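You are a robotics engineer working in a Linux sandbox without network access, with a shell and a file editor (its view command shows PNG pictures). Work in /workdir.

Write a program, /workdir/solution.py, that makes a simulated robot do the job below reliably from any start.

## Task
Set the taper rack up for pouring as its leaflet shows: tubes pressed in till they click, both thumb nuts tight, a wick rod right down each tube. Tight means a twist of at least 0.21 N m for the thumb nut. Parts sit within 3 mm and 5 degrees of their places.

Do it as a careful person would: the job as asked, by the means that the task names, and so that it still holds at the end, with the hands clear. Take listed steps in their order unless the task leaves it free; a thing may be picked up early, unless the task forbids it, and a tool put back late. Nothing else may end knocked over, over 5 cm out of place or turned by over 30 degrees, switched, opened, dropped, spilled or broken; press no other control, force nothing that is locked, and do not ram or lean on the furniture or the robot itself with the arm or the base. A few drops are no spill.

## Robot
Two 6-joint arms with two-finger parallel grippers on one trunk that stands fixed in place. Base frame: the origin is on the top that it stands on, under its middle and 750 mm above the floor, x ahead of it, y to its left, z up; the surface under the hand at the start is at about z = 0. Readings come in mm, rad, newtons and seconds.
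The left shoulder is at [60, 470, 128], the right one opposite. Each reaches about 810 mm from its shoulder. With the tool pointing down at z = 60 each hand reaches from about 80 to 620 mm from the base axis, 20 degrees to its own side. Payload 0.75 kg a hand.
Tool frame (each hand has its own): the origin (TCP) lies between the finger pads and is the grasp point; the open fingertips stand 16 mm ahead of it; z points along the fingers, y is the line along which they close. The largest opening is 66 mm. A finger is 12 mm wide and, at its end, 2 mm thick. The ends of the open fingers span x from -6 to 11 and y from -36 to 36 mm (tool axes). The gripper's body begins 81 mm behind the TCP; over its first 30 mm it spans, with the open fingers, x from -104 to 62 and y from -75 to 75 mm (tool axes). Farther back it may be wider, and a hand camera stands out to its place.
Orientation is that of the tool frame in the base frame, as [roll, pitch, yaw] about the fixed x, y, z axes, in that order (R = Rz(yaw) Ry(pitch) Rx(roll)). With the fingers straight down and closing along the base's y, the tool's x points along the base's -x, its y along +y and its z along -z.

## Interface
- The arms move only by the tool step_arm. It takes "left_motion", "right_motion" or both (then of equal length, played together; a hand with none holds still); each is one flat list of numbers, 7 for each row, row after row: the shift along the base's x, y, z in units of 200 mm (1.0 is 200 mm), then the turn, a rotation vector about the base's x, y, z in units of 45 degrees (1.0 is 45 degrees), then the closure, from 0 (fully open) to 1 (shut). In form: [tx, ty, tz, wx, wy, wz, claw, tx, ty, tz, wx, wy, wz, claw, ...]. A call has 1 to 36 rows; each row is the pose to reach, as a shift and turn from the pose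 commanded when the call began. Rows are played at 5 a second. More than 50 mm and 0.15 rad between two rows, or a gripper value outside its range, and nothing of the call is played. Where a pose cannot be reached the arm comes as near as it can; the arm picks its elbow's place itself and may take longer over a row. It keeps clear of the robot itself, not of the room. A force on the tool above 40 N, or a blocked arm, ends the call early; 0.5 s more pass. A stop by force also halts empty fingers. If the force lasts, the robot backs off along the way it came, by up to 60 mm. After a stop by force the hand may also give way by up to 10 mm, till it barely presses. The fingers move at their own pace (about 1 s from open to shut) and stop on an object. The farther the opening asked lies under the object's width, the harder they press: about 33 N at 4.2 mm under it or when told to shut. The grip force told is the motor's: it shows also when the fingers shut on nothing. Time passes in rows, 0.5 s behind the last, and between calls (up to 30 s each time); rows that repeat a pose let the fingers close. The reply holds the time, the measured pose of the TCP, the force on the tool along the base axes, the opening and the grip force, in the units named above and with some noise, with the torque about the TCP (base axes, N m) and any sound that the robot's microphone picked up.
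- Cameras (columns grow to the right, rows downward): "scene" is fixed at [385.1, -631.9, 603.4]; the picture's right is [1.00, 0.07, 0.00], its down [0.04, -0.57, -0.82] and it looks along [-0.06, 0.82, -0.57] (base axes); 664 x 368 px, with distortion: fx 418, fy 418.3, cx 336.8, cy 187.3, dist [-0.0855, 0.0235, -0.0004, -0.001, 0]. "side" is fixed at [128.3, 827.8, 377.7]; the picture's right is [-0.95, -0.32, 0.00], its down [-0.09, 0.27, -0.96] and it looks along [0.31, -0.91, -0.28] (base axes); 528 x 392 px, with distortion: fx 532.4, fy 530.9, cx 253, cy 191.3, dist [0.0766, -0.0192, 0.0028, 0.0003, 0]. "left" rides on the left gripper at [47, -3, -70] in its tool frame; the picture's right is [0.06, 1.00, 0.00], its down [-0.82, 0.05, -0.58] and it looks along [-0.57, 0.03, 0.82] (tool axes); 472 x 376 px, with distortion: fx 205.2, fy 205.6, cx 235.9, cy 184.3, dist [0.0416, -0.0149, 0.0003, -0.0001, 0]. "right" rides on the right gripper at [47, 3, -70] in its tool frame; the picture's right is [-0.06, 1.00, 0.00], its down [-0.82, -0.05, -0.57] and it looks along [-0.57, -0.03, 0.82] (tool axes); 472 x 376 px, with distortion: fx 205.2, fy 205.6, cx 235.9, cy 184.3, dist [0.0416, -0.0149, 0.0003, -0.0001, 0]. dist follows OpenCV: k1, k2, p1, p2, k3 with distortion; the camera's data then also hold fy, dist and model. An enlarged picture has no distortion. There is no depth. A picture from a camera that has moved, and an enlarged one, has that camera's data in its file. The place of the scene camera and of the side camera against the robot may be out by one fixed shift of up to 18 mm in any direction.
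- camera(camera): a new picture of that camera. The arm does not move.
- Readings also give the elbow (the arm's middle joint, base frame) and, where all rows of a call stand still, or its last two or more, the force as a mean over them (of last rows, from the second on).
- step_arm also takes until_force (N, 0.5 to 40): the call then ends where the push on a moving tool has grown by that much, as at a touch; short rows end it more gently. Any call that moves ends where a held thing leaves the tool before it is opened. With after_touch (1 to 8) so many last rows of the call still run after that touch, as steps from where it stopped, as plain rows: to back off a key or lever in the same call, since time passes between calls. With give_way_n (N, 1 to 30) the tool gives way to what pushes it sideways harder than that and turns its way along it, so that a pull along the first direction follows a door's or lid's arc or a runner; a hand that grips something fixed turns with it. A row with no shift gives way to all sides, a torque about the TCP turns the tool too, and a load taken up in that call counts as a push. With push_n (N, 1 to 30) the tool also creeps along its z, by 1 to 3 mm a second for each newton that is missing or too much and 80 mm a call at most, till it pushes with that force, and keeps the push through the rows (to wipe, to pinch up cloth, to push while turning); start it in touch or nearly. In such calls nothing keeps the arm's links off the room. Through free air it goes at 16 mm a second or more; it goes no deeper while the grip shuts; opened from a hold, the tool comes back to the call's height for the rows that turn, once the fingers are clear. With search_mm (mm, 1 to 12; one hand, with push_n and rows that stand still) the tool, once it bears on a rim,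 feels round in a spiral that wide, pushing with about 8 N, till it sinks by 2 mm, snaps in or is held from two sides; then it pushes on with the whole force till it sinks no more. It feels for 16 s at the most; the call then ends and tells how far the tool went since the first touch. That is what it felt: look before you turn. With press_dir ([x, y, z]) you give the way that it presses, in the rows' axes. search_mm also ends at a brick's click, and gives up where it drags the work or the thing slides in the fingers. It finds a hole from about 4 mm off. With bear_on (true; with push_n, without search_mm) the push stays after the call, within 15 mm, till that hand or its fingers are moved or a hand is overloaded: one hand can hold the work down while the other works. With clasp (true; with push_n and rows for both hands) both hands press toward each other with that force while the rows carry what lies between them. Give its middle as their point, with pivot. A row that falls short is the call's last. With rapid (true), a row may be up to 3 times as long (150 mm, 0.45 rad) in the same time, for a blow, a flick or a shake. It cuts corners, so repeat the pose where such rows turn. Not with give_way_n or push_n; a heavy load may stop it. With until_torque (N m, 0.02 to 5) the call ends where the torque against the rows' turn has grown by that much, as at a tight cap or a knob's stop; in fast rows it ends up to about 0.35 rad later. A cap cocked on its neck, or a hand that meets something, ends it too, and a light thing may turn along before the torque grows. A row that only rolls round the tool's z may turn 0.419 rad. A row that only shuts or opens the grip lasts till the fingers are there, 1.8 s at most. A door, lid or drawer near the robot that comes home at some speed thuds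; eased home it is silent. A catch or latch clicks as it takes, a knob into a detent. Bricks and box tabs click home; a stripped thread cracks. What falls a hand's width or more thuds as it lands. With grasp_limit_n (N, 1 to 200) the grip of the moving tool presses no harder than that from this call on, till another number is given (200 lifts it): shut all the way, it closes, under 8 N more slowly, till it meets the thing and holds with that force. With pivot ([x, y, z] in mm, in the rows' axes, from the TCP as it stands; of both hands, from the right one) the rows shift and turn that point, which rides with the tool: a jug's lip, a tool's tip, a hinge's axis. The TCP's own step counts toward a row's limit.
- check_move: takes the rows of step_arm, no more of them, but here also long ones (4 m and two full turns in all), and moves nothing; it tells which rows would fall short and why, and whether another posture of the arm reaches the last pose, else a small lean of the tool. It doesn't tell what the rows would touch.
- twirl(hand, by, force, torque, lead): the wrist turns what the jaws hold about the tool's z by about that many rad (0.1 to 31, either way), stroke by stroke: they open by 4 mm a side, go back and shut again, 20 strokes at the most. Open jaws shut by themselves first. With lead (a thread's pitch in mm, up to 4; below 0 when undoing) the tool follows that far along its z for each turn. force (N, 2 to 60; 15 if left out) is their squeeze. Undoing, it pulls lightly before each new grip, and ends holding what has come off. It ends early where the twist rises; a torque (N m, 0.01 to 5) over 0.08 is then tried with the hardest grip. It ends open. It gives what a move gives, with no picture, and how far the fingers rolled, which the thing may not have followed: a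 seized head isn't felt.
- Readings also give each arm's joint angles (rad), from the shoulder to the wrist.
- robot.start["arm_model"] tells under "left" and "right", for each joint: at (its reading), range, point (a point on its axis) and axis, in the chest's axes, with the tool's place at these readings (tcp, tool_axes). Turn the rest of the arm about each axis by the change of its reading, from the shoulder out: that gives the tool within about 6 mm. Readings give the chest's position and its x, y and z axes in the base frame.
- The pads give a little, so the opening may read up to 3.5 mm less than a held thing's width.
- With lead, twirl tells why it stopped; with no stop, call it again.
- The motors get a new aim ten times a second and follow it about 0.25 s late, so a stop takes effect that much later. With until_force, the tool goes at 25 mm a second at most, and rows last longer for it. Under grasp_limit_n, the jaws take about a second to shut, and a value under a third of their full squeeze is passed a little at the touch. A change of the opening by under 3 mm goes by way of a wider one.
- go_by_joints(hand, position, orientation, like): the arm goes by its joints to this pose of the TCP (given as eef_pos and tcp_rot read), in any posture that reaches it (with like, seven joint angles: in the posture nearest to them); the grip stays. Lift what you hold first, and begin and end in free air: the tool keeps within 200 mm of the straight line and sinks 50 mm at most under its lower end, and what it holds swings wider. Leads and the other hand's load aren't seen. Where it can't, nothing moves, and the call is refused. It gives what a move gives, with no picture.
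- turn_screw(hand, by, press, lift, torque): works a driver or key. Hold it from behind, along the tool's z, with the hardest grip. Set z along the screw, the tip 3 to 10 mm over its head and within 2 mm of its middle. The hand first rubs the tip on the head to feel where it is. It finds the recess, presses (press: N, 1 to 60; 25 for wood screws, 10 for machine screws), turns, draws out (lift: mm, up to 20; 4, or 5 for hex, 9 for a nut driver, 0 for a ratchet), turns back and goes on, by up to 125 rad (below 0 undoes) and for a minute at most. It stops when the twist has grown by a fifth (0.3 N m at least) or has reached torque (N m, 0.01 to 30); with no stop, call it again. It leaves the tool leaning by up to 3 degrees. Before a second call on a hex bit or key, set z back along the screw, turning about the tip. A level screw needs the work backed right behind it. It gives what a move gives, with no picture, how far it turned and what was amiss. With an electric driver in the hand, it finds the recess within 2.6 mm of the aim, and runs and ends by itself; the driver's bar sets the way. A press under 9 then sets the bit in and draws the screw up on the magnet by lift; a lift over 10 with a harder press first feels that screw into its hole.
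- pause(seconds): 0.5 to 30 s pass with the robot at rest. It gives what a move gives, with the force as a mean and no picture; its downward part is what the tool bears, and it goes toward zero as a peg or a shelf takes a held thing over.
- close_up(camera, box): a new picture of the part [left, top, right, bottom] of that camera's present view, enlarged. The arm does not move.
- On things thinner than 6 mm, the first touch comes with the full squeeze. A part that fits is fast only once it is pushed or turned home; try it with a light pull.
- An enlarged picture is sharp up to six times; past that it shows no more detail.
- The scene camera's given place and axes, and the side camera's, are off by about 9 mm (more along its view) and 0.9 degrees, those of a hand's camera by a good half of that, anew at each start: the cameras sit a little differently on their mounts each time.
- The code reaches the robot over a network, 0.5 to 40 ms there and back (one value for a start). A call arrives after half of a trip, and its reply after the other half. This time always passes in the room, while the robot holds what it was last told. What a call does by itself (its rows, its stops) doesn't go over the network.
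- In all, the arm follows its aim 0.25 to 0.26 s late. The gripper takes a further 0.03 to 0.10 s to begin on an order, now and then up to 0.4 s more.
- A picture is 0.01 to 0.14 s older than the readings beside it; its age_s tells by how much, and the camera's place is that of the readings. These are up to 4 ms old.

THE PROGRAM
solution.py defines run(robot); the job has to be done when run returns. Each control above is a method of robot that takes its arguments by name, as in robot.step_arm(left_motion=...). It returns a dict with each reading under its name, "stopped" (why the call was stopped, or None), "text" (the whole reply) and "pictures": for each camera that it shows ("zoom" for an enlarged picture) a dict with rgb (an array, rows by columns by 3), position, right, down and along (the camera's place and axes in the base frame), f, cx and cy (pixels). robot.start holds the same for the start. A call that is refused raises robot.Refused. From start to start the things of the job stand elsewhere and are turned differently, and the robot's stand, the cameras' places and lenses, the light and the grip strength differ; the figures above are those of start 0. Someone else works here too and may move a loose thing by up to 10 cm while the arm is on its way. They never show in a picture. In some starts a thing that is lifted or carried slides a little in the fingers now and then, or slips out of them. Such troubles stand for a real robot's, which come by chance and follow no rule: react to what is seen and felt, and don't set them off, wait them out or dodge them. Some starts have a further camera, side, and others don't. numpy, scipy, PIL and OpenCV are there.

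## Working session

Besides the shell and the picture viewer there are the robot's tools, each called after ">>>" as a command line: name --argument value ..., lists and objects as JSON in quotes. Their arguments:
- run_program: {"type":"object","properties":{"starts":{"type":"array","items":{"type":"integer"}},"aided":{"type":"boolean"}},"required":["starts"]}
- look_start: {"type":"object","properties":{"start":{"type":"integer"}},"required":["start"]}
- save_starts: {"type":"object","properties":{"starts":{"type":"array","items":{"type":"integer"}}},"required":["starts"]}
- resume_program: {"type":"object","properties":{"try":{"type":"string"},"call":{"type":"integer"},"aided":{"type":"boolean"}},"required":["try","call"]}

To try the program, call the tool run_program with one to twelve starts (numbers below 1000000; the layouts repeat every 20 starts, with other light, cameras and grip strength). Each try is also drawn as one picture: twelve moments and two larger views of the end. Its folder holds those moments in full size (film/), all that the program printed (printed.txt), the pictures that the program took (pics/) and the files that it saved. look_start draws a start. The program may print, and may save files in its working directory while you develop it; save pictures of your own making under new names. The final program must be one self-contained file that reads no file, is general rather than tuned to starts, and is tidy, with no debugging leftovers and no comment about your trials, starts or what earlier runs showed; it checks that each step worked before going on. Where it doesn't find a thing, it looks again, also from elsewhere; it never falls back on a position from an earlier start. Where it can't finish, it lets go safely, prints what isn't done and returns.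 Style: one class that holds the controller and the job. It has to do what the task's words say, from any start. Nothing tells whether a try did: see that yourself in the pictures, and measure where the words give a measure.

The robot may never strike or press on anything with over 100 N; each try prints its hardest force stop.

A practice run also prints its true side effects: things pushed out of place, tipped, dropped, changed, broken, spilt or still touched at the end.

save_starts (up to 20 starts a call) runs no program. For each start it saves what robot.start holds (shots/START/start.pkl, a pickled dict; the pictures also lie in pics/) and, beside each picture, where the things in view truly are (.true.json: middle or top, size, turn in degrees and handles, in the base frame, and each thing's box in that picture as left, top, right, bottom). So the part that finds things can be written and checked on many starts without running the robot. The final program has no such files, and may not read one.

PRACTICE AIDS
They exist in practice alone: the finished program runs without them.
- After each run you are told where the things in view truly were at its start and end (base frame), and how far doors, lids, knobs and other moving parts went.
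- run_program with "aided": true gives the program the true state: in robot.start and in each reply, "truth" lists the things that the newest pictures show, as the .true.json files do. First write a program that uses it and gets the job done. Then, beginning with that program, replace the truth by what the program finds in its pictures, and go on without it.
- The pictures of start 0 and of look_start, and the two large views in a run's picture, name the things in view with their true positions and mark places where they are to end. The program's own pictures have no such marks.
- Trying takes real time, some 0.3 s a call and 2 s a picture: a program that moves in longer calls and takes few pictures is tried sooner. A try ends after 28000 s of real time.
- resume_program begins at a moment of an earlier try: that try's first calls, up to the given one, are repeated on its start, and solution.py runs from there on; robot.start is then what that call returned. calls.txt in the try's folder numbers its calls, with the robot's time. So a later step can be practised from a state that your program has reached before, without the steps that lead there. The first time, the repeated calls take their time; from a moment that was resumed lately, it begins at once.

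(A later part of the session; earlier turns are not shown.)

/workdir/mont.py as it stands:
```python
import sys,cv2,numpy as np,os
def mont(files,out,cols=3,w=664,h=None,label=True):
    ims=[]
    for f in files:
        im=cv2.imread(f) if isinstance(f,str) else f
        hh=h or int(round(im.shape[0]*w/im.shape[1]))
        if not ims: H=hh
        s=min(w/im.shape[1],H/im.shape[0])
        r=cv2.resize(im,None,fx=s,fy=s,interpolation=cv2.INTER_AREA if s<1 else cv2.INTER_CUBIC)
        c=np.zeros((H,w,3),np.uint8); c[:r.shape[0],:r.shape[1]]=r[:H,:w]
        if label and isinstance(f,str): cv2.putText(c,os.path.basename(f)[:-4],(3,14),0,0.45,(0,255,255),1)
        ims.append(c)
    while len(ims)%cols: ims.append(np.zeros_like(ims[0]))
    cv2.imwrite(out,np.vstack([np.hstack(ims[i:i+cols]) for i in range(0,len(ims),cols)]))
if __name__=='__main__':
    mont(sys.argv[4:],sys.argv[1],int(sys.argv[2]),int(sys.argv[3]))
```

```bash
cd /workdir && cat vis.py dev.py
```

```text
# A shape is a list of edges that show in pictures and a list of solids that hide edges.

def line(a, b, step=6.0):
    a, b = np.array(a, float), np.array(b, float)
    count = max(2, int(np.linalg.norm(b - a) / step))
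    return 'fixed', a + np.outer((np.arange(count) + 0.5) / count, b - a), np.tile(unit(b - a), (count, 1))


def ring(x, y, z, radius, count=24):
    angle = np.arange(count) * 2 * np.pi / count
    cos, sin = np.cos(angle), np.sin(angle)
    return 'fixed', np.c_[x + radius * cos, y + radius * sin, z + 0 * cos], np.c_[-sin, cos, 0 * cos]


def flanks(x, y, low, high, radius, step=5.0):
    count = max(2, int((high - low) / step))
    return 'flanks', np.array([x, y]), radius, low + (high - low) * (np.arange(count) + 0.5) / count


def frame(half_x, half_y, z, step=6.0):
    corners = [(half_x, half_y, z), (-half_x, half_y, z), (-half_x, -half_y, z), (half_x, -half_y, z)]
    return [line(corners[i - 1], corners[i], step) for i in range(4)]


def slab(half_x, half_y, low, high, step=6.0):
    uprights = [line((i * half_x, j * half_y, low), (i * half_x, j * half_y, high), step)
                for i in (-1, 1) for j in (-1, 1)]
    return frame(half_x, half_y, low, step) + frame(half_x, half_y, high, step) + uprights


def box(low, high):
    return 'box', np.array(low, float), np.array(high, float)


def drum(x, y, low, high, radius):
    return 'drum', np.array([x, y, low], float), np.array([radius, radius, high], float)


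def edge_points(edges, eye):
    """Points and tangents of the edges as they lie for a camera at eye, and the edge of each."""
    points, tangents = [], []
    for edge in edges:
        if edge[0] == 'fixed':
            points.append(edge[1])
            tangents.append(edge[2])
            continue
        _, middle, radius, heights = edge
        toward = eye[:2] - middle
        half = np.arccos(min(1.0, radius / (np.linalg.norm(toward) + 1e-9)))
        angle = np.repeat(heading(toward) + np.array([half, -half]), len(heights))
        points.append(np.c_[middle + radius * np.c_[np.cos(angle), np.sin(angle)], np.tile(heights, 2)])
        tangents.append(np.outer(np.repeat([1, -1], len(heights)), UP))
    return np.vstack(points), np.vstack(tangents), np.repeat(np.arange(len(points)), [len(p) for p in points])


def hidden(points, eye, solids, grow=-0.4):
    """Which points lie behind one of the solids, seen from eye."""
    ray, out = eye - points, np.zeros(len(points), bool)
    with np.errstate(all='ignore'):
        for kind, low, high in solids:
            one, two = (low - grow - points) / ray, (high + grow - points) / ray
            enter, leave = np.minimum(one, two), np.maximum(one, two)
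            if kind == 'drum':
                off, run = points[:, :2] - low[:2], ray[:, :2]
                a, b = (run * run).sum(1), (off * run).sum(1)
                root = np.sqrt(b * b - a * ((off * off).sum(1) - (high[0] + grow) ** 2))
                enter[:, :2], leave[:, :2] = ((-b - root) / a)[:, None], ((root - b) / a)[:, None]
            enter, leave = enter.max(1), leave.min(1)
            out |= (enter < leave) & (leave > 0) & (enter < 1)
    return out


# A shot is one picture with its lens data and the mask of the fingers.

def pixels(shot, points):
    depth = np.maximum(points[..., 2], 1.0)
    x, y = points[..., 0] / depth, points[..., 1] / depth
    if 'dist' in shot:
        k1, k2, p1, p2 = (float(k) for k in shot['dist'][:4])
        square = np.minimum(x * x + y * y, 2.5)
        gain = 1 + square * (k1 + square * k2)
        x, y = (x * gain + 2 * p1 * x * y + p2 * (square + 2 * x * x),
                y * gain + 2 * p2 * x * y + p1 * (square + 2 * y * y))
    return np.stack([shot['f'] * x + shot['cx'], shot.get('fy', shot['f']) * y + shot['cy']], -1)


def rays(shot, spots):
    lens = np.array([[shot['f'], 0, shot['cx']], [0, shot.get('fy', shot['f']), shot['cy']], [0, 0, 1]])
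    ideal = cv2.undistortPoints(np.array(spots, float).reshape(-1, 1, 2), lens, shot.get('dist'))[:, 0]
    return np.c_[ideal, np.ones(len(ideal))]


def in_view(shot, points, margin=4):
    spots = pixels(shot, points)
    height, width = shot['mask'].shape
    inside = (points[:, 2] > 10) & (spots > margin).all(1) & (spots < (width - 1 - margin, height - 1 - margin)).all(1)
    inside[inside] = ~shot['mask'][spots[inside, 1].astype(int), spots[inside, 0].astype(int)]
    return inside


def normals_of(shot, points, tangents):
    return unit(pixels(shot, points + 0.1 * tangents) - pixels(shot, points))[:, ::-1] * (1, -1)


def visible_edges(shape, seen, blockers=()):
    """Edge points, tangents and edge numbers of a shape at pose seen (camera axes) that nothing hides."""
    eye = inv(seen)[:3, 3]
    points, tangents, number = edge_points(shape[0], eye)
    keep = ~hidden(points, eye, shape[1])
    for solids, where, grow in blockers:
        keep &= ~hidden(carry(inv(where) @ seen, points), inv(where)[:3, 3], solids, grow)
    return points[keep], tangents[keep], number[keep]


def nearest_edges(shot, spots, normals, reach):
    """Offset along each normal to the likeliest picture edge, and that edge's contrast."""
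    steps = np.arange(-np.ceil(reach) - 1, np.ceil(reach) + 1.1, 0.5)
    along = normals[:, ::-1] * (1, -1)
    profile = 0
    for side in (-1.2, 0, 1.2):
        at = ((spots + side * along)[:, None] + steps[None, :, None] * normals[:, None]).astype(np.float32)
        profile = profile + cv2.remap(shot['image'], at, None, cv2.INTER_CUBIC, borderMode=cv2.BORDER_REPLICATE) / 3
    slope = np.linalg.norm(profile[:, 2:] - profile[:, :-2], axis=2)
    contrast = slope[:, 1:-1] / (profile[:, 2:-2].mean(2) + 40)
    steps = steps[2:-2]
    peak = (slope[:, 1:-1] >= slope[:, 2:]) & (slope[:, 1:-1] > slope[:, :-2])
    best = (peak * contrast / (contrast + 0.1) * np.exp(-(steps / reach) ** 2)).argmax(1)
    row = np.arange(len(spots))
    a, b, c = (slope[row, best + k] for k in range(3))
    offset = steps[best] + np.clip(0.25 * (a - c) / np.minimum(a - 2 * b + c, -1e-6), -0.5, 0.5)
    return offset, (contrast * peak)[row, best]


def edge_field(shot, blur):
    """Strength of picture edges in eight directions, blurred, with a border of zeros."""
    if 'field' not in shot:
        image = cv2.GaussianBlur(np.log(shot['image'] + 20), (0, 0), 0.7)
        dx, dy = cv2.Sobel(image, -1, 1, 0) / 8, cv2.Sobel(image, -1, 0, 1) / 8
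        xx, xy, yy = (dx * dx).sum(2), (dx * dy).sum(2), (dy * dy).sum(2)
        across = [np.sqrt(np.abs(xx * np.cos(a) ** 2 + xy * np.sin(2 * a) + yy * np.sin(a) ** 2), dtype=np.float32)
                  for a in np.arange(8) * np.pi / 8]
        layers = np.maximum(np.stack([across[k] - across[k - 4] for k in range(8)], -1), 0)
        shot['field'] = {0: layers / (layers + 0.04) * ~shot['mask'][..., None]}
    if blur not in shot['field']:
        soft = cv2.GaussianBlur(shot['field'][0], (0, 0), blur) * np.sqrt(blur)
        shot['field'][blur] = np.pad(soft, ((1, 1), (1, 1), (0, 0)))
    return shot['field'][blur]


def search(shape, seen, cov, shot, blockers, rng, count=1500):
    """Annealed particle search round the expected pose; returns a few good, distinct poses."""
    points, tangents, _ = visible_edges(shape, seen, blockers)
    keep = carry(seen, points)[:, 2] > 20
    keep[keep] = (np.abs(pixels(shot, carry(seen, points[keep])) - (shot['cx'], shot['cy'])) < 320).all(1)
    if keep.sum() < 10:
        return [seen]
    keep = rng.permutation(np.nonzero(keep)[0])[:160]
    points, tangents = points[keep], tangents[keep]
    normals = normals_of(shot, carry(seen, points), tangents @ seen[:3, :3].T)
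    layer = np.round(heading(normals.T) * 8 / np.pi).astype(int) % 8
    root, last = np.linalg.cholesky(cov), np.array(shot['mask'].shape[::-1]) + 1

    def merit(draws, blur):
        twists = draws @ root.T
        axes = (seen[:3, :3] @ turn(twists[:, :3])).astype(np.float32)
        moved = points.astype(np.float32) @ axes.transpose(0, 2, 1)
        moved += carry(seen, twists[:, 3:]).astype(np.float32)[:, None]
        at = np.clip((pixels(shot, moved) + 1.5).astype(int), 0, last)
        return edge_field(shot, blur)[at[..., 1], at[..., 0], layer].mean(1) - 0.002 * (draws ** 2).sum(1)

    draws = rng.normal(size=(3 * count, 6))
    for blur in (5, 5, 3, 3, 2, 2, 1, 1):
        elite = draws[np.argsort(-merit(draws, blur))[:count // 15]]
        one, two, three = (elite[rng.integers(len(elite), size=count)] for _ in range(3))
        draws = np.vstack([elite, one + rng.uniform(0, 0.6, (count, 1)) * (two - three)
                           + rng.normal(size=(count, 6)) * 0.01 * blur])
    found = []
    for draw in draws[np.argsort(-merit(draws, 1))[:count // 10]]:
        there = seen @ twisted(root @ draw)
        spots = pixels(shot, carry(there, points))
        if len(found) < 4 and all(np.linalg.norm(spots - other, axis=1).mean() > 2 for _, other in found):
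            found.append((there, spots))
    return [there for there, _ in found]


def refine(shape, seen, prior, cov, shots, blockers=(), reaches=(4, 2.5, 1.5, 1.5)):
    """Fits a shape's edges to the shots. Returns its pose, the share of edges found and their information."""
    stiffness, share, information = np.linalg.inv(cov), 0.0, np.zeros((6, 6))
    for reach in reaches:
        points, tangents, _ = visible_edges(shape, seen, blockers)
        matches, total = [], 0
        for shot in shots:
            keep = np.nonzero(in_view(shot, carry(seen, points)))[0]
            if len(keep) == 0:
                continue
            there, slack = carry(seen, points[keep]), np.sqrt(shot['zoom'])
            spots, normals = pixels(shot, there), normals_of(shot, there, tangents[keep] @ seen[:3, :3].T)
            offset, contrast = nearest_edges(shot, spots, normals, reach * slack)
            good = contrast > 0.02
            total += len(keep)
            matches.append((shot, points[keep][good], (spots + offset[:, None] * normals)[good],
                            normals[good] / slack, contrast[good] / (contrast[good] + 0.04)))
        if sum(len(match[1]) for match in matches) < 12:
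            return seen, 0.0, np.zeros((6, 6))
        for _ in range(3):
            rows, misses = [], []
            for shot, own, goal, normals, _ in matches:
                there = carry(seen, own)
                spots = pixels(shot, there)
                slope = np.stack([((pixels(shot, there + 0.01 * axis) - spots) * normals).sum(1) * 100
                                  for axis in seen[:3, :3].T], 1)
                rows.append(np.c_[np.cross(own, slope), slope])
                misses.append(((goal - spots) * normals).sum(1))
            rows, misses = np.vstack(rows), np.concatenate(misses)
            weight = np.concatenate([match[4] for match in matches]) / (1 + (misses / (0.45 * reach)) ** 2) ** 2
            information = (rows.T * weight) @ rows
            pull = (rows.T * weight) @ misses - stiffness @ twist_of(inv(prior) @ seen)
            seen = seen @ twisted(np.linalg.solve(information + stiffness, pull))
        share = np.exp(-(misses / 0.8) ** 2).sum() / total
    return seen, share, information
import json,pickle,sys,time,glob,os
exec(open('/workdir/geo.py').read());exec(open('/workdir/vis.py').read())
from mont import mont
np.set_printoptions(precision=2,suppress=True,linewidth=200)
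def fmask(p,X,gap):
    m=np.zeros(p['rgb'].shape[:2],'u1');q={k:v for k,v in p.items() if k!='dist'}
    for s in(-1,1):
        g=gap/2
        V=np.array([[8.3,s*(g+1.6),16],[8.3,s*g,16],[-1.7,s*g,16],[-27,s*(g+7),-55],[18,s*(g+26),-35],[24,s*(g+40),-45],[10,s*(g+70),-70],[-27,s*(g+50),-80],[-27,s*(g+7),-80]])
        Y=carry(inv(X),V);Y[:,2]=np.maximum(Y[:,2],5)
        cv2.fillConvexPoly(m,cv2.convexHull(np.round(pixels(q,Y)).astype('i4')),1)
    return cv2.dilate(m,np.ones((7,7)))>0
def mkshot(p,X,gap):
    p=dict(p);p['image']=p['rgb'].astype('f4');p['zoom']=p['f']/205.2;p['mask']=fmask(p,X,gap)
    p['cam']=pose(p['position'],Rotation.from_matrix(np.column_stack([p['right'],p['down'],p['along']])).as_matrix());return p
def draw(p,items,s=2,g=.6):
    im=cv2.resize((255*(p['rgb'][:,:,::-1]/255.)**g).astype('u1'),None,fx=s,fy=s,interpolation=cv2.INTER_CUBIC)
    for (shape,seen,*bl),col in zip(items,[(0,255,0),(255,0,255),(255,255,0)]*9):
        X=carry(seen,visible_edges(shape,seen,*bl)[0]);X=X[in_view(p,X)]
        for u in pixels(p,X):cv2.circle(im,(int(round((u[0]+.5)*s-.5)),int(round((u[1]+.5)*s-.5))),1,col,-1)
    return im
def truth(s,name):
    d={tuple(t['centre']):t for f in glob.glob(f'/workdir/shots/{s%20}/pics/*.true.json') for t in json.load(open(f))['things'] if t['name']==name}
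    return list(d.values())
```

```bash
cd /workdir && cat m3.py f2.py base0.py
```

```text
from dev import *
fd,FV=pickle.load(open('fing.pkl','rb'))
def rack(d):
    e=frame(135,30,0)+frame(135,30,d['h'])+slab(135,30,0,17)[8:];s=[box([-135,-30,0],[135,30,d['h']])]
    e+=[ring(k*d['pitch'],0,d['h']-.5,d['rh']) for k in(-1.5,-.5,.5,1.5)]
    for x in(-d['px'],d['px']):
        e+=[flanks(x,0,22,95,d['rp']),ring(x,0,d['zs']-.3,d['rp']-.2),flanks(x,0,101,116,d['rs'],3),ring(x,0,d['zt']-.5,d['rs']-.3,16),ring(x,0,d['h'],d['rp'],16)]
        s+=[drum(x,0,d['h'],d['zs'],d['rp']),drum(x,0,d['zs'],d['zt'],d['rs'])]
    return e,s
def trough(d):
    h=d['h'];a=d['a'];w=d['wall']
    e=frame(130,25,0)+[line((i*130,-25,h),(i*130,25,h)) for i in(-1,1)]+[line((i*130,j*25,h),(i*80,j*25,h)) for i in(-1,1) for j in(-1,1)]
    fr=lambda x,y,z:[line((i*x,-20,z),(i*x,20,z)) for i in(-1,1)]+[line((-68,j*y,z),(68,j*y,z)) for j in(-1,1)]
    e+=fr(a,25,20)+fr(a-w,25-w,20)+fr(a,25,h)[:2]+fr(a-w,25-w,h)
    s=[box([-130,-25,0],[130,25,h])]+[box(lo,hi) for lo,hi in (([-a,-25,0],[a,-25+w,20]),([-a,25-w,0],[a,25,20]),([-a,-25,0],[-a+w,25,20]),([a-w,-25,0],[a,25,20]))]
    e+=[ring(k*d['pitch'],0,h,d['rh']) for k in(-1.5,-.5,.5,1.5)]+[ring(k*d['px'],0,h,d['rs']) for k in(-1,1)]
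    return e,s
def tubes(d):
    e=slab(50,50,0,22);s=[box([-50,-50,0],[50,50,22])]
    for i in(-d['g'],d['g']):
        for j in(-d['g'],d['g']):
            e+=[flanks(i,j,30,104,d['r']),ring(i,j,d['zt'],d['ri']),ring(i,j,d['zt']-.5,d['r']-.2)];s+=[drum(i,j,22,d['zt'],d['r'])]
    return e,s
def rods(d):
    e=slab(50,50,0,40);s=[box([-50,-50,0],[50,50,40])]
    for i in(-d['g'],d['g']):
        for j in(-d['g'],d['g']):
            e+=[ring(i,j,40,d['r'],12)];s+=[drum(i,j,90,134,8),drum(i,j,40,90,2.3)]
    return e,s
M=dict(rack=(rack,dict(h=18,pitch=40,rh=7,px=115,rp=8,zs=98,rs=4,zt=118),'rack base'),
trough=(trough,dict(h=6,a=78,wall=2.5,pitch=40,rh=12,px=115,rs=5),'pouring trough'),
tubes=(tubes,dict(g=28,r=11,ri=8.5,zt=107),'tube block'),
rods=(rods,dict(g=28,r=2.7),'rod block'))
from scipy.optimize import least_squares
def dimfit(model,dims,views,reaches=(2.5,2,1.5,1.5)):
    free=list(dims)
    for reach in reaches:
        obs=[]
        for v in views:
            sh=model(dims);eye=inv(v['seen'])[:3,3];P,T,_=edge_points(sh[0],eye);vis=~hidden(P,eye,sh[1]);X=carry(v['seen'],P)
            for p in v['shots']:
                k=np.nonzero(vis&in_view(p,X))[0]
                if len(k)==0:continue
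                uv=pixels(p,X[k]);nr=normals_of(p,X[k],T[k]@v['seen'][:3,:3].T);d,g=nearest_edges(p,uv,nr,reach*p['zoom']**.5);m=g>.03
                obs.append((v,p,k[m],(uv+d[:,None]*nr)[m],nr[m]))
        def unpack(x):
            d={k:dims[k]+x[i] for i,k in enumerate(free)}
            return d,[v['seen']@twisted(y*[.01,.01,.01,1,1,1]) for v,y in zip(views,x[len(free):].reshape(-1,6))]
        def res(x):
            d,ps=unpack(x);sh=model(d);out=[]
            for v,S in zip(views,ps):
                X=carry(S,edge_points(sh[0],inv(S)[:3,3])[0])
                out+=[((pixels(p,X[k])-uv)*nr).sum(1) for vv,p,k,uv,nr in obs if vv is v]
            return np.concatenate(out+[x*.02])
        s=least_squares(res,np.zeros(len(free)+6*len(views)),loss='cauchy',f_scale=reach/4,max_nfev=8)
        dims,ps=unpack(s.x)
        for v,S in zip(views,ps):v['seen']=S
        print('med',np.median(np.abs(s.fun)).round(3),{k:round(float(x),2) for k,x in dims.items()})
    return dims
if __name__=='__main__':
  tag=sys.argv[1];model,dims,name=M[tag];views=[];rng=np.random.default_rng(0)
  for run in('004_start0','004_start4'):
    P=pickle.load(open(f'runs/{run}/pics.pkl','rb'));tr=truth(int(run[9:]),name)[0]
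    W=flat(*tr['centre'][:2],tr['yaw']*DEG)
    for p in P:
        if p['tag']!=tag:continue
        h=p['h'];Rx,tx,R0,t0=FV[run+h];X=pose(tx,Rx);p=mkshot(p,X,66)
        if 'dist' not in p:views[-1]['shots'].append(p);continue
        views.append(dict(shots=[p],run=run,h=h,X=X,read=p['cam']@inv(pose(t0,R0)),W=W))
  sh=model(dims);t0=time.time()
  for v in views:
    prior=inv(v['read']@v['X'])@v['W'];A=adjoint(inv(v['W'])@v['read']);cov=A@spread(3,5)@A.T+spread([.01,.01,2],[3,3,.1])
    c=[refine(sh,s,prior,cov,v['shots'][:1]) for s in search(sh,prior,cov,v['shots'][0],(),rng)]
    v['c']=[round(float(x[1]),2) for x in c];v['seen']=refine(sh,max(c,key=lambda x:x[1])[0],prior,cov,v['shots'])[0]
  print('t/view',(time.time()-t0)/len(views))
  dims=dimfit(model,dims,[v for v in views if len(v['shots'])>1]);sh=model(dims);out=[]
  for v in views:
    v['seen'],sc,_=refine(sh,v['seen'],v['seen'],spread(5,20),v['shots'])
    T=v['W']@inv(v['seen'])@inv(v['X']);q=np.array(v['shots'][0]['r'][v['h']+'_joint angles'])[[0,1,3,4,5,6]]
    print(v['run'][4:],v['h'],v['c'],'%.2f'%sc,'q',q,'dp',(T-v['read'])[:3,3],'dr',turn_of(T[:3,:3]@v['read'][:3,:3].T)/DEG)
    out.append(dict(run=v['run'],h=v['h'],q=q,T=T,read=v['read'],tag=tag,W=v['W'],sc=sc))
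  pickle.dump(out,open(f'E_{tag}.pkl','wb'))
  mont([draw(v['shots'][-1],[(sh,v['seen'])]) for v in views if len(v['shots'])>1][-6:],f'pics/{tag}.png',3,660)
from meas import *
from mont import mont
from scipy.sparse import lil_matrix
def fing(d,gap):
    P=[];T=[]
    g=gap/2+d['g0']
    for s in(-1,1):
        A=np.array([d['xa'],s*(g+d['t0']),16]);B=np.array([d['xa'],s*g,16]);C=np.array([d['xc'],s*g,16])
        for a,b,n in((A+np.array([d['ka'],s*d['kt'],-1])*40,A,16),(A,B,1),(B,C,5),(C,C+np.array([-d['kc'],s*d['ki'],-1])*65,20)):
            t=(np.arange(n)+.5)/n if n<3 else np.linspace(.12,.88,n) if n==5 else np.linspace(.04,.96,n)
            P.append(a+t[:,None]*(b-a));T.append(np.tile(s*(b-a)/np.linalg.norm(b-a),(n,1)))
    return np.vstack(P),np.vstack(T)
def given(p,r,h):
    Rt=Rot.from_euler('xyz',r[h+'_tcp_rot']).as_matrix()
    return Rt.T@p['R'],Rt.T@(p['position']-r[h+'_eef_pos'])
d=dict(g0=0.,xa=6.,xc=-6.,t0=2.,ka=.27,kt=.3,kc=.27,ki=.0)
views=[]
for run in('004_start0','004_start4'):
    P=pics(run)
    for h in('left','right'):
        ps=[dict(p,gap=p['r'][h+'_finger_gap']) for p in P if p['tag']=='fing' and p['h']==h and p['r'][h+'_finger_gap']>10]
        R,t=given(ps[0],ps[0]['r'],h);views.append(dict(pics=ps,R0=R,t0=t,R=R,t=t,n=run+h))
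for s in range(1,20):
    if s==4:continue
    st=pickle.load(open(f'shots/{s}/start.pkl','rb'))
    for h in('left','right'):
        p=prep(dict(st['pictures'][h],gap=66.));R,t=given(p,st,h);views.append(dict(pics=[p],R0=R,t0=t,R=R,t=t,n=f'{s}{h}'))
def geom(p,d,R,t):
    P,T=fing(d,p['gap']);X=(P-t)@R;uv=projc(p,X);tg=projc(p,X+.1*T@R)-uv;tg/=np.linalg.norm(tg,axis=1)[:,None]
    return X,uv,tg[:,::-1]*[1,-1]
def coarse(v,d):
    p=v['pics'][0];im=cv2.GaussianBlur(np.log(p['rgb'].astype('f4').mean(2)+10),(0,0),2)
    X,uv,nr=geom(p,d,v['R0'],v['t0'])
    G=np.stack(np.meshgrid(np.arange(-15,15,1.),np.arange(-15,15,1.),np.arange(-20,36,2.)),-1).reshape(-1,3)
    U=projc(p,X[None]+G[:,None]).astype('f4')
    rm=lambda U:cv2.remap(im,U[...,0].astype('f4'),U[...,1].astype('f4'),cv2.INTER_LINEAR,borderMode=cv2.BORDER_REPLICATE)
    sc=(rm(U+2*nr)-rm(U-2*nr)).mean(1)
    i=np.abs(sc).argmax();v['R']=v['R0'];v['t']=v['t0']-v['R0']@G[i];return sc[i]
for v in views:coarse(v,d)
free=list(d)
def fit(d,views,free,ranges):
  for rng in ranges:
    obs=[]
    for v in views:
        for p in v['pics']:
            X,uv,nr=geom(p,d,v['R'],v['t']);H,W=p['rgb'].shape[:2]
            k=np.nonzero((uv>4).all(1)&(uv<[W-5,H-5]).all(1))[0]
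            dd,g=find(p['rgb'].astype('f4'),uv[k],nr[k],rng*(1 if 'dist' in p else 2));m=g>15
            obs.append((v,p,k[m],uv[k][m]+dd[m,None]*nr[k][m],nr[k][m]))
    def unpack(x):
        e=dict(d);e.update({k:d[k]+x[i]*(.02 if k[0]=='k' else 1) for i,k in enumerate(free)});x=x[len(free):].reshape(-1,6)
        return e,[(rv(y[:3]/100)@v['R'],v['t']+y[3:]) for v,y in zip(views,x)]
    def res(x,rows=None):
        e,ps=unpack(x);out=[]
        for i,(v,(R,t)) in enumerate(zip(views,ps)):
            o=[((projc(p,(fing(e,p['gap'])[0][k]-t)@R)-uv)*nr).sum(1) for vv,p,k,uv,nr in obs if vv is v]
            o+=[.2*vr(v['R0'].T@R)/.009,.2*((t-v['t0'])@v['R0'])/[3,3,10]]
            out+=o
            if rows is not None:rows+=[i]*sum(map(len,o))
        return np.concatenate(out)
    rows=[];x0=np.zeros(len(free)+6*len(views));res(x0,rows);S=lil_matrix((len(rows),len(x0)));S[:,:len(free)]=1
    for j,i in enumerate(rows):S[j,len(free)+6*i:len(free)+6*i+6]=1
    s=least_squares(res,x0,loss='soft_l1',f_scale=max(.3,rng/6),max_nfev=12,jac_sparsity=S,x_scale='jac',tr_options=dict(maxiter=500,atol=1e-10,btol=1e-10))
    d,ps=unpack(s.x)
    for v,(R,t) in zip(views,ps):v['R'],v['t']=R,t
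    print(rng,'med',np.median(np.abs(s.fun)).round(3),{k:round(float(d[k]),3) for k in d},flush=True)
  return d
d=fit(d,views,free,(8,6))
for v in views:coarse(v,d)
d=fit(d,views,free,(5,3,2,2))
D=np.array([np.r_[(v['t']-v['t0'])@v['R0'],np.degrees(vr(v['R0'].T@v['R']))] for v in views])
for v,x in zip(views,D):print(v['n'],x)
print(D.mean(0),D.std(0))
pickle.dump((d,{v['n']:(v['R'],v['t'],v['R0'],v['t0']) for v in views}),open('fing.pkl','wb'))
ims=[]
for v in views[2:4]:
    for p in v['pics'][:3]:
        im=cv2.resize(gam(p),None,fx=1.4,fy=1.4)
        for u in geom(p,d,v['R'],v['t'])[1]:cv2.circle(im,(int(round(u[0]*1.4+.2)),int(round(u[1]*1.4+.2))),1,(0,255,0),-1)
        ims.append(im)
mont(ims,'pics/m.png',3,661)
import pickle,time,os
class Ctl:
    def __init__(s,robot):
        s.robot=robot; s.last=robot.start; s.log=[]; s.t0=time.time()
        s.kin={h:Kin(robot.start,h) for h in('left','right')}
        s.cmd={h:s.pose(h) for h in s.kin}; s.claw={'left':0.,'right':0.}
        s.rec('start',{},robot.start)
    def rec(s,name,kw,r):
        d={k:v for k,v in r.items() if k!='pictures'}
        d['pictures']={c:{k:v for k,v in p.items() if k!='rgb'} for c,p in r.get('pictures',{}).items()}
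        s.log.append(dict(name=name,kw=kw,r=d,cmd=dict(s.cmd),wall=time.time()-s.t0))
    def call(s,name,**kw):
        r=getattr(s.robot,name)(**kw)
        if 'left_eef_pos' in r: s.last=r
        s.rec(name,kw,r)
        return r
    def save(s): pickle.dump(s.log,open('log.pkl','wb'))
    def pose(s,h): return np.array(s.last[h+'_eef_pos']),Rot.from_euler('xyz',s.last[h+'_tcp_rot']).as_matrix()
    def q(s,h): return np.array(s.last[h+'_joint angles'])[IDX]
    def rel(s,h,d,w=(0,0,0),claw=None,n=None,hold=0,**kw):
        d=np.array(d,float);w=np.array(w,float)
        if claw is not None: s.claw[h]=claw
        n=n or max(1,int(np.ceil(max(np.linalg.norm(d)/30,np.linalg.norm(w)/0.12))))
        rows=[]
        for i in list(range(1,n+1))+[n]*hold: rows+=list(d*i/n/200)+list(w*i/n/(np.pi/4))+[s.claw[h]]
        s.cmd[h]=(s.cmd[h][0]+d,rv(w)@s.cmd[h][1])
        return s.call('step_arm',**{h+'_motion':[float(x) for x in rows]},**kw)
    def go(s,h,p,R,**kw):
        return s.rel(h,np.array(p)-s.cmd[h][0],vr(R@s.cmd[h][1].T),**kw)
    def pic(s,h): return s.call('camera',camera=h)['pictures'][h]
    def zoom(s,h,box): return s.call('close_up',camera=h,box=[int(b) for b in box])['pictures']['zoom']
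    def view(s,h,X,psi,tilt,dist,ang=12):
        R=tool(psi,tilt);a=np.radians(ang)
        p=np.array(X,float)-R@(np.array([47,0,-70])+dist*np.array([-np.sin(a),0,np.cos(a)]))
        if p[2]<s.cmd[h][0][2]-20: s.go(h,[p[0],p[1],s.cmd[h][0][2]],R)
        elif p[2]>s.cmd[h][0][2]+20: s.go(h,[*s.cmd[h][0][:2],p[2]],s.cmd[h][1])
        s.go(h,p,R,hold=1)
        print('view',h,np.round(p),np.round(s.pose(h)[0]-p))
    def shot(s,h,tag,box=None):
        s.n=getattr(s,'n',0)+1
        p=s.pic(h) if box is None else s.zoom(h,box)
        s.pics=getattr(s,'pics',[]); s.pics.append(dict(p,h=h,tag=tag,r={k:v for k,v in s.last.items() if k not in('pictures','text')}))
    def savep(s): pickle.dump(s.pics,open('pics.pkl','wb'))
```

```bash
cd /workdir && ls pics start0/pics runs/*/ && cat o1.txt o2.txt && cat shots/0/pics/000_scene.true.json | head -c 3000
```

```text
pics:
m.png
m2.png
m3.png
m4.png
rack.png
rods.png
scenes0.png
scenes1.png
trough.png
tubes.png

runs/002_start11/:
calls.txt
film
film.png
pics
printed.txt
solution.py

runs/003_start0/:
calls.txt
film
film.png
log.pkl
pics
printed.txt
solution.py

runs/004_start0/:
calls.txt
film
film.png
log.pkl
pics
pics.pkl
printed.txt
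solution.py

runs/004_start4/:
calls.txt
film
film.png
log.pkl
pics
pics.pkl
printed.txt
solution.py

start0/pics:
000_left.json
000_left.png
000_right.json
000_right.png
000_scene.json
000_scene.png
000_side.json
000_side.png
t/view 0.5545463311044794
med 0.171 {'h': 17.5, 'pitch': 40.0, 'rh': 7.0, 'px': 115.34, 'rp': 7.95, 'zs': 96.44, 'rs': 3.9, 'zt': 115.96}
med 0.162 {'h': 17.46, 'pitch': 40.0, 'rh': 7.0, 'px': 115.35, 'rp': 7.94, 'zs': 96.27, 'rs': 3.89, 'zt': 115.46}
med 0.155 {'h': 17.47, 'pitch': 40.0, 'rh': 7.0, 'px': 115.37, 'rp': 7.94, 'zs': 96.27, 'rs': 3.91, 'zt': 115.23}
med 0.154 {'h': 17.47, 'pitch': 40.0, 'rh': 7.0, 'px': 115.37, 'rp': 7.94, 'zs': 96.28, 'rs': 3.92, 'zt': 115.05}
start0 left [0.87, 0.87] 0.92 q [ 0.72  0.55  0.9   0.14  1.62 -0.83] dp [ 2.16  6.   -3.16] dr [-0.38  0.66 -1.54]
start0 left [0.89, 0.85, 0.9] 0.93 q [ 0.78  0.36  1.29  0.08  1.26 -0.28] dp [ 0.71  4.82 -2.52] dr [ 0.35  0.36 -1.44]
start0 left [0.85] 0.92 q [ 0.92  0.27  1.45 -0.14  1.12  0.43] dp [ 0.91  3.98 -2.99] dr [ 0.83  0.19 -1.37]
start0 left [0.88] 0.91 q [ 1.04  0.38  1.22 -0.31  1.38  1.07] dp [ 1.84  4.71 -2.42] dr [ 0.78  0.34 -1.41]
start0 left [0.79, 0.77] 0.84 q [ 0.63  0.69  0.63  0.28  1.81 -1.39] dp [ 3.09  3.35 -0.99] dr [ 0.14  0.65 -1.64]
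start0 left [0.86] 0.91 q [ 0.8   0.    1.93  0.08  0.6  -0.13] dp [ 0.59  4.39 -4.01] dr [ 0.82  0.01 -1.29]
start0 left [0.85] 0.90 q [ 0.82  0.3   1.32  0.02  1.25 -0.06] dp [ 1.    3.8  -2.35] dr [ 0.6   0.22 -1.35]
start0 left [0.86] 0.88 q [ 0.83  0.31  1.32 -0.01  1.26  0.06] dp [ 0.39  3.82 -2.49] dr [ 0.62  0.09 -1.42]
start0 left [0.86] 0.87 q [ 0.82  0.31  1.32  0.02  1.25 -0.06] dp [ 0.93  4.13 -2.65] dr [ 0.54  0.31 -1.4 ]
start0 left [0.87] 0.92 q [ 0.81  0.31  1.32  0.05  1.26 -0.17] dp [ 0.73  3.84 -2.32] dr [ 0.58  0.21 -1.38]
start0 left [0.87] 0.90 q [ 0.81  0.31  1.32  0.02  1.26 -0.06] dp [ 0.68  4.03 -2.69] dr [ 0.59  0.23 -1.36]
start0 left [0.87, 0.87] 0.87 q [ 0.78  0.31  1.32  0.03  1.26 -0.1 ] dp [ 0.72  3.8  -2.29] dr [ 0.52  0.23 -1.43]
start0 left [0.85] 0.90 q [ 0.82  0.31  1.32  0.02  1.26 -0.07] dp [ 1.09  3.8  -2.43] dr [ 0.58  0.26 -1.38]
start0 left [0.86] 0.90 q [ 0.85  0.31  1.32  0.01  1.26 -0.02] dp [ 1.32  4.1  -2.13] dr [ 0.59  0.39 -1.47]
start0 left [0.87] 0.88 q [ 0.82  0.31  1.32  0.02  1.26 -0.06] dp [ 1.17  4.05 -2.57] dr [ 0.52  0.38 -1.42]
start0 left [0.87] 0.89 q [ 0.82  0.31  1.25  0.02  1.32 -0.06] dp [ 1.15  3.74 -2.33] dr [ 0.58  0.32 -1.4 ]
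start0 left [0.86] 0.89 q [ 0.82  0.31  1.31  0.02  1.26 -0.06] dp [ 1.34  4.24 -2.5 ] dr [ 0.53  0.35 -1.43]
start0 right [0.83] 0.88 q [ 0.93  0.33  1.35  0.1   0.96 -0.16] dp [-0.19 -2.14 -2.42] dr [-0.93 -0.63  1.66]
start0 right [0.56] 0.57 q [ 0.81  0.86  0.31  0.26  1.74 -0.68] dp [ -5.38 -23.62  -1.81] dr [-1.44 -1.35  1.56]
start4 left [0.7] 0.74 q [ 0.75  0.39  1.12  0.14  1.53 -0.81] dp [ 5.72 22.2  -8.93] dr [ 1.97 -0.13 -0.61]
start4 left [0.86] 0.89 q [ 0.82  0.25  1.44  0.07  1.21 -0.24] dp [ 4.47  7.97 -7.06] dr [ 4.92 -0.5  -1.12]
start4 left [0.89] 0.95 q [ 0.96  0.18  1.58 -0.16  1.08  0.49] dp [ 6.64  7.77 -5.71] dr [ 4.62 -1.37 -0.9 ]
start4 left [0.9] 0.94 q [ 1.1   0.28  1.36 -0.33  1.35  1.14] dp [ 8.44  7.52 -1.83] dr [ 4.29 -2.15 -0.08]
start4 left [0.81] 0.87 q [ 0.65  0.5   0.95  0.27  1.67 -1.4 ] dp [ 4.28  6.91 -6.79] dr [ 5.2   0.29 -0.81]
start4 left [0.89] 0.91 q [ 0.85 -0.1   2.04  0.03  0.58 -0.04] dp [  2.89   5.36 -10.15] dr [ 4.53 -0.27 -2.16]
start4 left [0.92] 0.92 q [ 0.86  0.2   1.47  0.01  1.21 -0.02] dp [ 5.45  8.27 -6.35] dr [ 4.68 -0.71 -0.97]
start4 left [0.92] 0.92 q [ 0.87  0.2   1.46 -0.02  1.22  0.1 ] dp [ 5.62  8.24 -6.07] dr [ 4.71 -0.79 -0.9 ]
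start4 left [0.93] 0.92 q [ 0.86  0.21  1.46  0.01  1.21 -0.01] dp [ 5.69  8.15 -6.3 ] dr [ 4.81 -0.7  -0.93]
start4 left [0.89] 0.90 q [ 0.85  0.21  1.46  0.04  1.21 -0.13] dp [ 5.65  8.02 -7.24] dr [ 4.78 -0.57 -1.02]
start4 left [0.92] 0.91 q [ 0.85  0.21  1.46  0.02  1.21 -0.02] dp [ 5.59  8.22 -6.74] dr [ 4.73 -0.66 -0.99]
start4 left [0.91] 0.91 q [ 0.82  0.2   1.46  0.02  1.21 -0.06] dp [ 5.13  8.26 -6.97] dr [ 4.64 -0.45 -1.02]
start4 left [0.92] 0.91 q [ 0.86  0.21  1.46  0.02  1.21 -0.02] dp [ 5.29  7.98 -6.4 ] dr [ 4.79 -0.74 -0.95]
start4 left [0.9] 0.91 q [0.9  0.21 1.46 0.   1.21 0.02] dp [ 6.    8.21 -6.64] dr [ 4.75 -0.88 -0.91]
start4 left [0.92] 0.92 q [ 0.86  0.21  1.46  0.01  1.22 -0.01] dp [ 5.41  7.97 -6.56] dr [ 4.77 -0.7  -0.95]
start4 left [0.91] 0.92 q [ 0.86  0.21  1.41  0.01  1.28 -0.02] dp [ 5.9   8.3  -6.31] dr [ 4.72 -0.7  -0.78]
start4 left [0.92] 0.91 q [ 0.86  0.21  1.45  0.01  1.22 -0.02] dp [ 5.31  8.19 -6.55] dr [ 4.79 -0.72 -0.93]
start4 right [0.78] 0.82 q [ 1.    0.29  1.4   0.05  0.93 -0.07] dp [-0.3  -2.03 -3.37] dr [-1.34 -0.31 -0.04]
start4 right [0.74] 0.79 q [ 0.87  0.69  0.62  0.24  1.58 -0.67] dp [ 0.71 -2.16 -2.84] dr [-1.86 -0.07 -0.36]
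t/view 0.5973639786243439
med 0.226 {'h': 7.66, 'a': 78.96, 'wall': 2.49, 'pitch': 40.14, 'rh': 12.03, 'px': 115.44, 'rs': 4.82}
med 0.223 {'h': 7.9, 'a': 79.13, 'wall': 2.51, 'pitch': 40.16, 'rh': 12.05, 'px': 115.5, 'rs': 4.82}
med 0.212 {'h': 7.92, 'a': 79.17, 'wall': 2.53, 'pitch': 40.17, 'rh': 12.06, 'px': 115.53, 'rs': 4.81}
med 0.21 {'h': 7.94, 'a': 79.18, 'wall': 2.54, 'pitch': 40.18, 'rh': 12.06, 'px': 115.53, 'rs': 4.81}
start0 left [0.87] 0.90 q [ 1.27 -0.19  2.01  0.02  1.32 -0.66] dp [4.34 4.35 1.29] dr [ 1.03  0.69 -1.37]
start0 left [0.74] 0.86 q [ 1.32 -0.34  2.24 -0.05  1.07  0.29] dp [ 3.28  5.39 -0.28] dr [ 0.6   0.16 -1.36]
start0 left [0.77] 0.87 q [ 1.46 -0.2   2.12 -0.2   1.22  1.52] dp [4.3  5.14 0.42] dr [ 0.76  0.29 -1.35]
start0 left [0.87] 0.89 q [ 1.44 -0.06  1.9  -0.14  1.44  2.33] dp [3.6  4.48 0.68] dr [ 0.74 -0.02 -1.33]
start4 left [0.82] 0.88 q [ 1.2   0.03  1.76  0.02  1.35 -0.72] dp [12.67 10.81 -0.69] dr [ 4.31 -2.   -1.05]
start4 left [0.83] 0.91 q [ 1.23 -0.12  2.02 -0.03  1.06  0.2 ] dp [11.23 10.69 -2.46] dr [ 4.12 -2.24 -1.26]
start4 left [0.85] 0.90 q [ 1.36 -0.    1.9  -0.2   1.22  1.42] dp [14.53  9.14  1.78] dr [ 3.65 -2.56 -0.95]
start4 left [0.8] 0.85 q [ 1.36  0.14  1.66 -0.16  1.48  2.25] dp [14.31  7.59  3.17] dr [ 3.98 -2.79 -0.54]
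t/view 0.44337554772694904
med 0.16 {'g': 28.11, 'r': 2.54}
med 0.152 {'g': 28.12, 'r': 2.52}
med 0.149 {'g': 28.13, 'r': 2.51}
med 0.146 {'g': 28.13, 'r': 2.51}
start0 right [0.94] 0.95 q [0.64 0.31 1.17 0.02 1.68 0.12] dp [-0.86 -3.95  1.25] dr [-0.2  -0.25  1.67]
start0 right [0.89] 0.92 q [ 0.47  0.03  1.7   0.27  1.2  -0.82] dp [ 0.58 -2.04 -0.03] dr [-0.88  0.11  2.06]
start0 right [0.91] 0.90 q [ 0.97 -0.09  1.97 -0.6   0.96  1.24] dp [ 2.84 -2.52  1.03] dr [-1.29 -0.22  1.41]
start4 right [0.93] 0.96 q [0.7  0.47 0.93 0.01 1.76 0.18] dp [ 0.92 -1.85  0.89] dr [-1.52 -0.19 -0.23]
start4 right [0.85] 0.86 q [ 0.56  0.13  1.58  0.25  1.2  -0.72] dp [-1.08 -1.01 -1.48] dr [-1.87 -0.16  0.43]
start4 right [0.82] 0.91 q [ 1.02  0.04  1.82 -0.61  1.01  1.28] dp [ 3.14 -0.9   2.38] dr [-0.93 -0.88  0.17]
{"time_s": 0.0, "things": [{"name": "rack base", "centre": [428.0, 67.0, 59.0], "size": [270.0, 60.0, 118.0], "yaw": -95.0, "tilt": 0, "foot_top_z": [0.0, 118.0], "box": [354, 154, 393, 276]}, {"name": "wick rod", "centre": [450.0, -219.0, 71.0], "size": [15.0, 15.0, 126.0], "yaw": 111.0, "tilt": 1, "foot_top_z": [8.0, 134.0], "box": [388, 287, 399, 330]}, {"name": "wick rod", "centre": [430.0, -167.0, 71.0], "size": [15.0, 15.0, 126.0], "yaw": 111.0, "tilt": 1, "foot_top_z": [8.0, 134.0], "box": [375, 261, 385, 303]}, {"name": "wick rod", "centre": [379.0, -185.0, 71.0], "size": [15.0, 15.0, 126.0], "yaw": 111.0, "tilt": 1, "foot_top_z": [8.0, 134.0], "box": [342, 266, 351, 311]}, {"name": "wick rod", "centre": [398.0, -238.0, 71.0], "size": [15.0, 15.0, 126.0], "yaw": 111.0, "tilt": 1, "foot_top_z": [8.0, 134.0], "box": [352, 295, 362, 340]}, {"name": "pouring trough", "centre": [145.0, 189.0, 10.0], "size": [260.0, 50.0, 20.0], "yaw": 70.0, "tilt": 0, "foot_top_z": [0.0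, 20.0], "box": [218, 160, 291, 224]}, {"name": "mould tube", "centre": [478.0, 301.0, 59.0], "size": [22.0, 21.0, 96.0], "yaw": 106.0, "tilt": 0, "foot_top_z": [11.0, 107.0], "box": [391, 133, 402, 167]}, {"name": "mould tube", "centre": [463.0, 355.0, 59.0], "size": [22.0, 21.0, 96.0], "yaw": 106.0, "tilt": 0, "foot_top_z": [11.0, 107.0], "box": [385, 123, 396, 156]}, {"name": "mould tube", "centre": [409.0, 340.0, 59.0], "size": [22.0, 21.0, 96.0], "yaw": 106.0, "tilt": 0, "foot_top_z": [11.0, 107.0], "box": [364, 125, 375, 158]}, {"name": "mould tube", "centre": [424.0, 286.0, 59.0], "size": [22.0, 21.0, 96.0], "yaw": 106.0, "tilt": 0, "foot_top_z": [11.0, 107.0], "box": [370, 135, 381, 169]}, {"name": "thumb nut", "centre": [318.0, 288.0, 8.0], "size": [28.0, 28.0, 16.0], "yaw": 50.0, "tilt": 0, "foot_top_z": [0.0, 16.0], "box": [327, 164, 339, 173]}, {"name": "thumb nut", "centre": [286.0, 17.0, 8.0], "size": [28.0, 28.0, 16.0], "yaw": 78.0, "tilt": 0, "foot_top_z": [0.0, 16.0], "box": [300, 231, 313, 244]}, {"name": "tube block", "centre": [444.0, 321.0, 11.0], "size": [100.0, 100.0, 22.0], "yaw": -74.0, "tilt": 0, "foot_top_z": [0.0, 22.0], "box": [358, 150, 406, 179]}, {"name": "rod block", "centre": [415.0, -202.0, 20.0], "size": [100.0, 100.0, 40.0], "yaw": -69.0, "tilt": 0, "foot_top_z": [0.0, 40.0], "box": [329, 290, 410, 368]}, {"name": "taper rack leaflet", "centre": [630.0, 198.0, 133.0], "size": [420.0, 193.0, 265.0], "yaw": -87.0, "tilt": 0, "foot_top_z": [0.0, 265.0], "box": [409, 60, 547, 261]}, {"name": "lantern post", "centre": [410.0, -380.0, 69.0], "size": [18.0, 18.0, 119.0], "yaw": -90.0, "tilt": 0, "foot_top_z": [9.0, 128.0]}]}
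```

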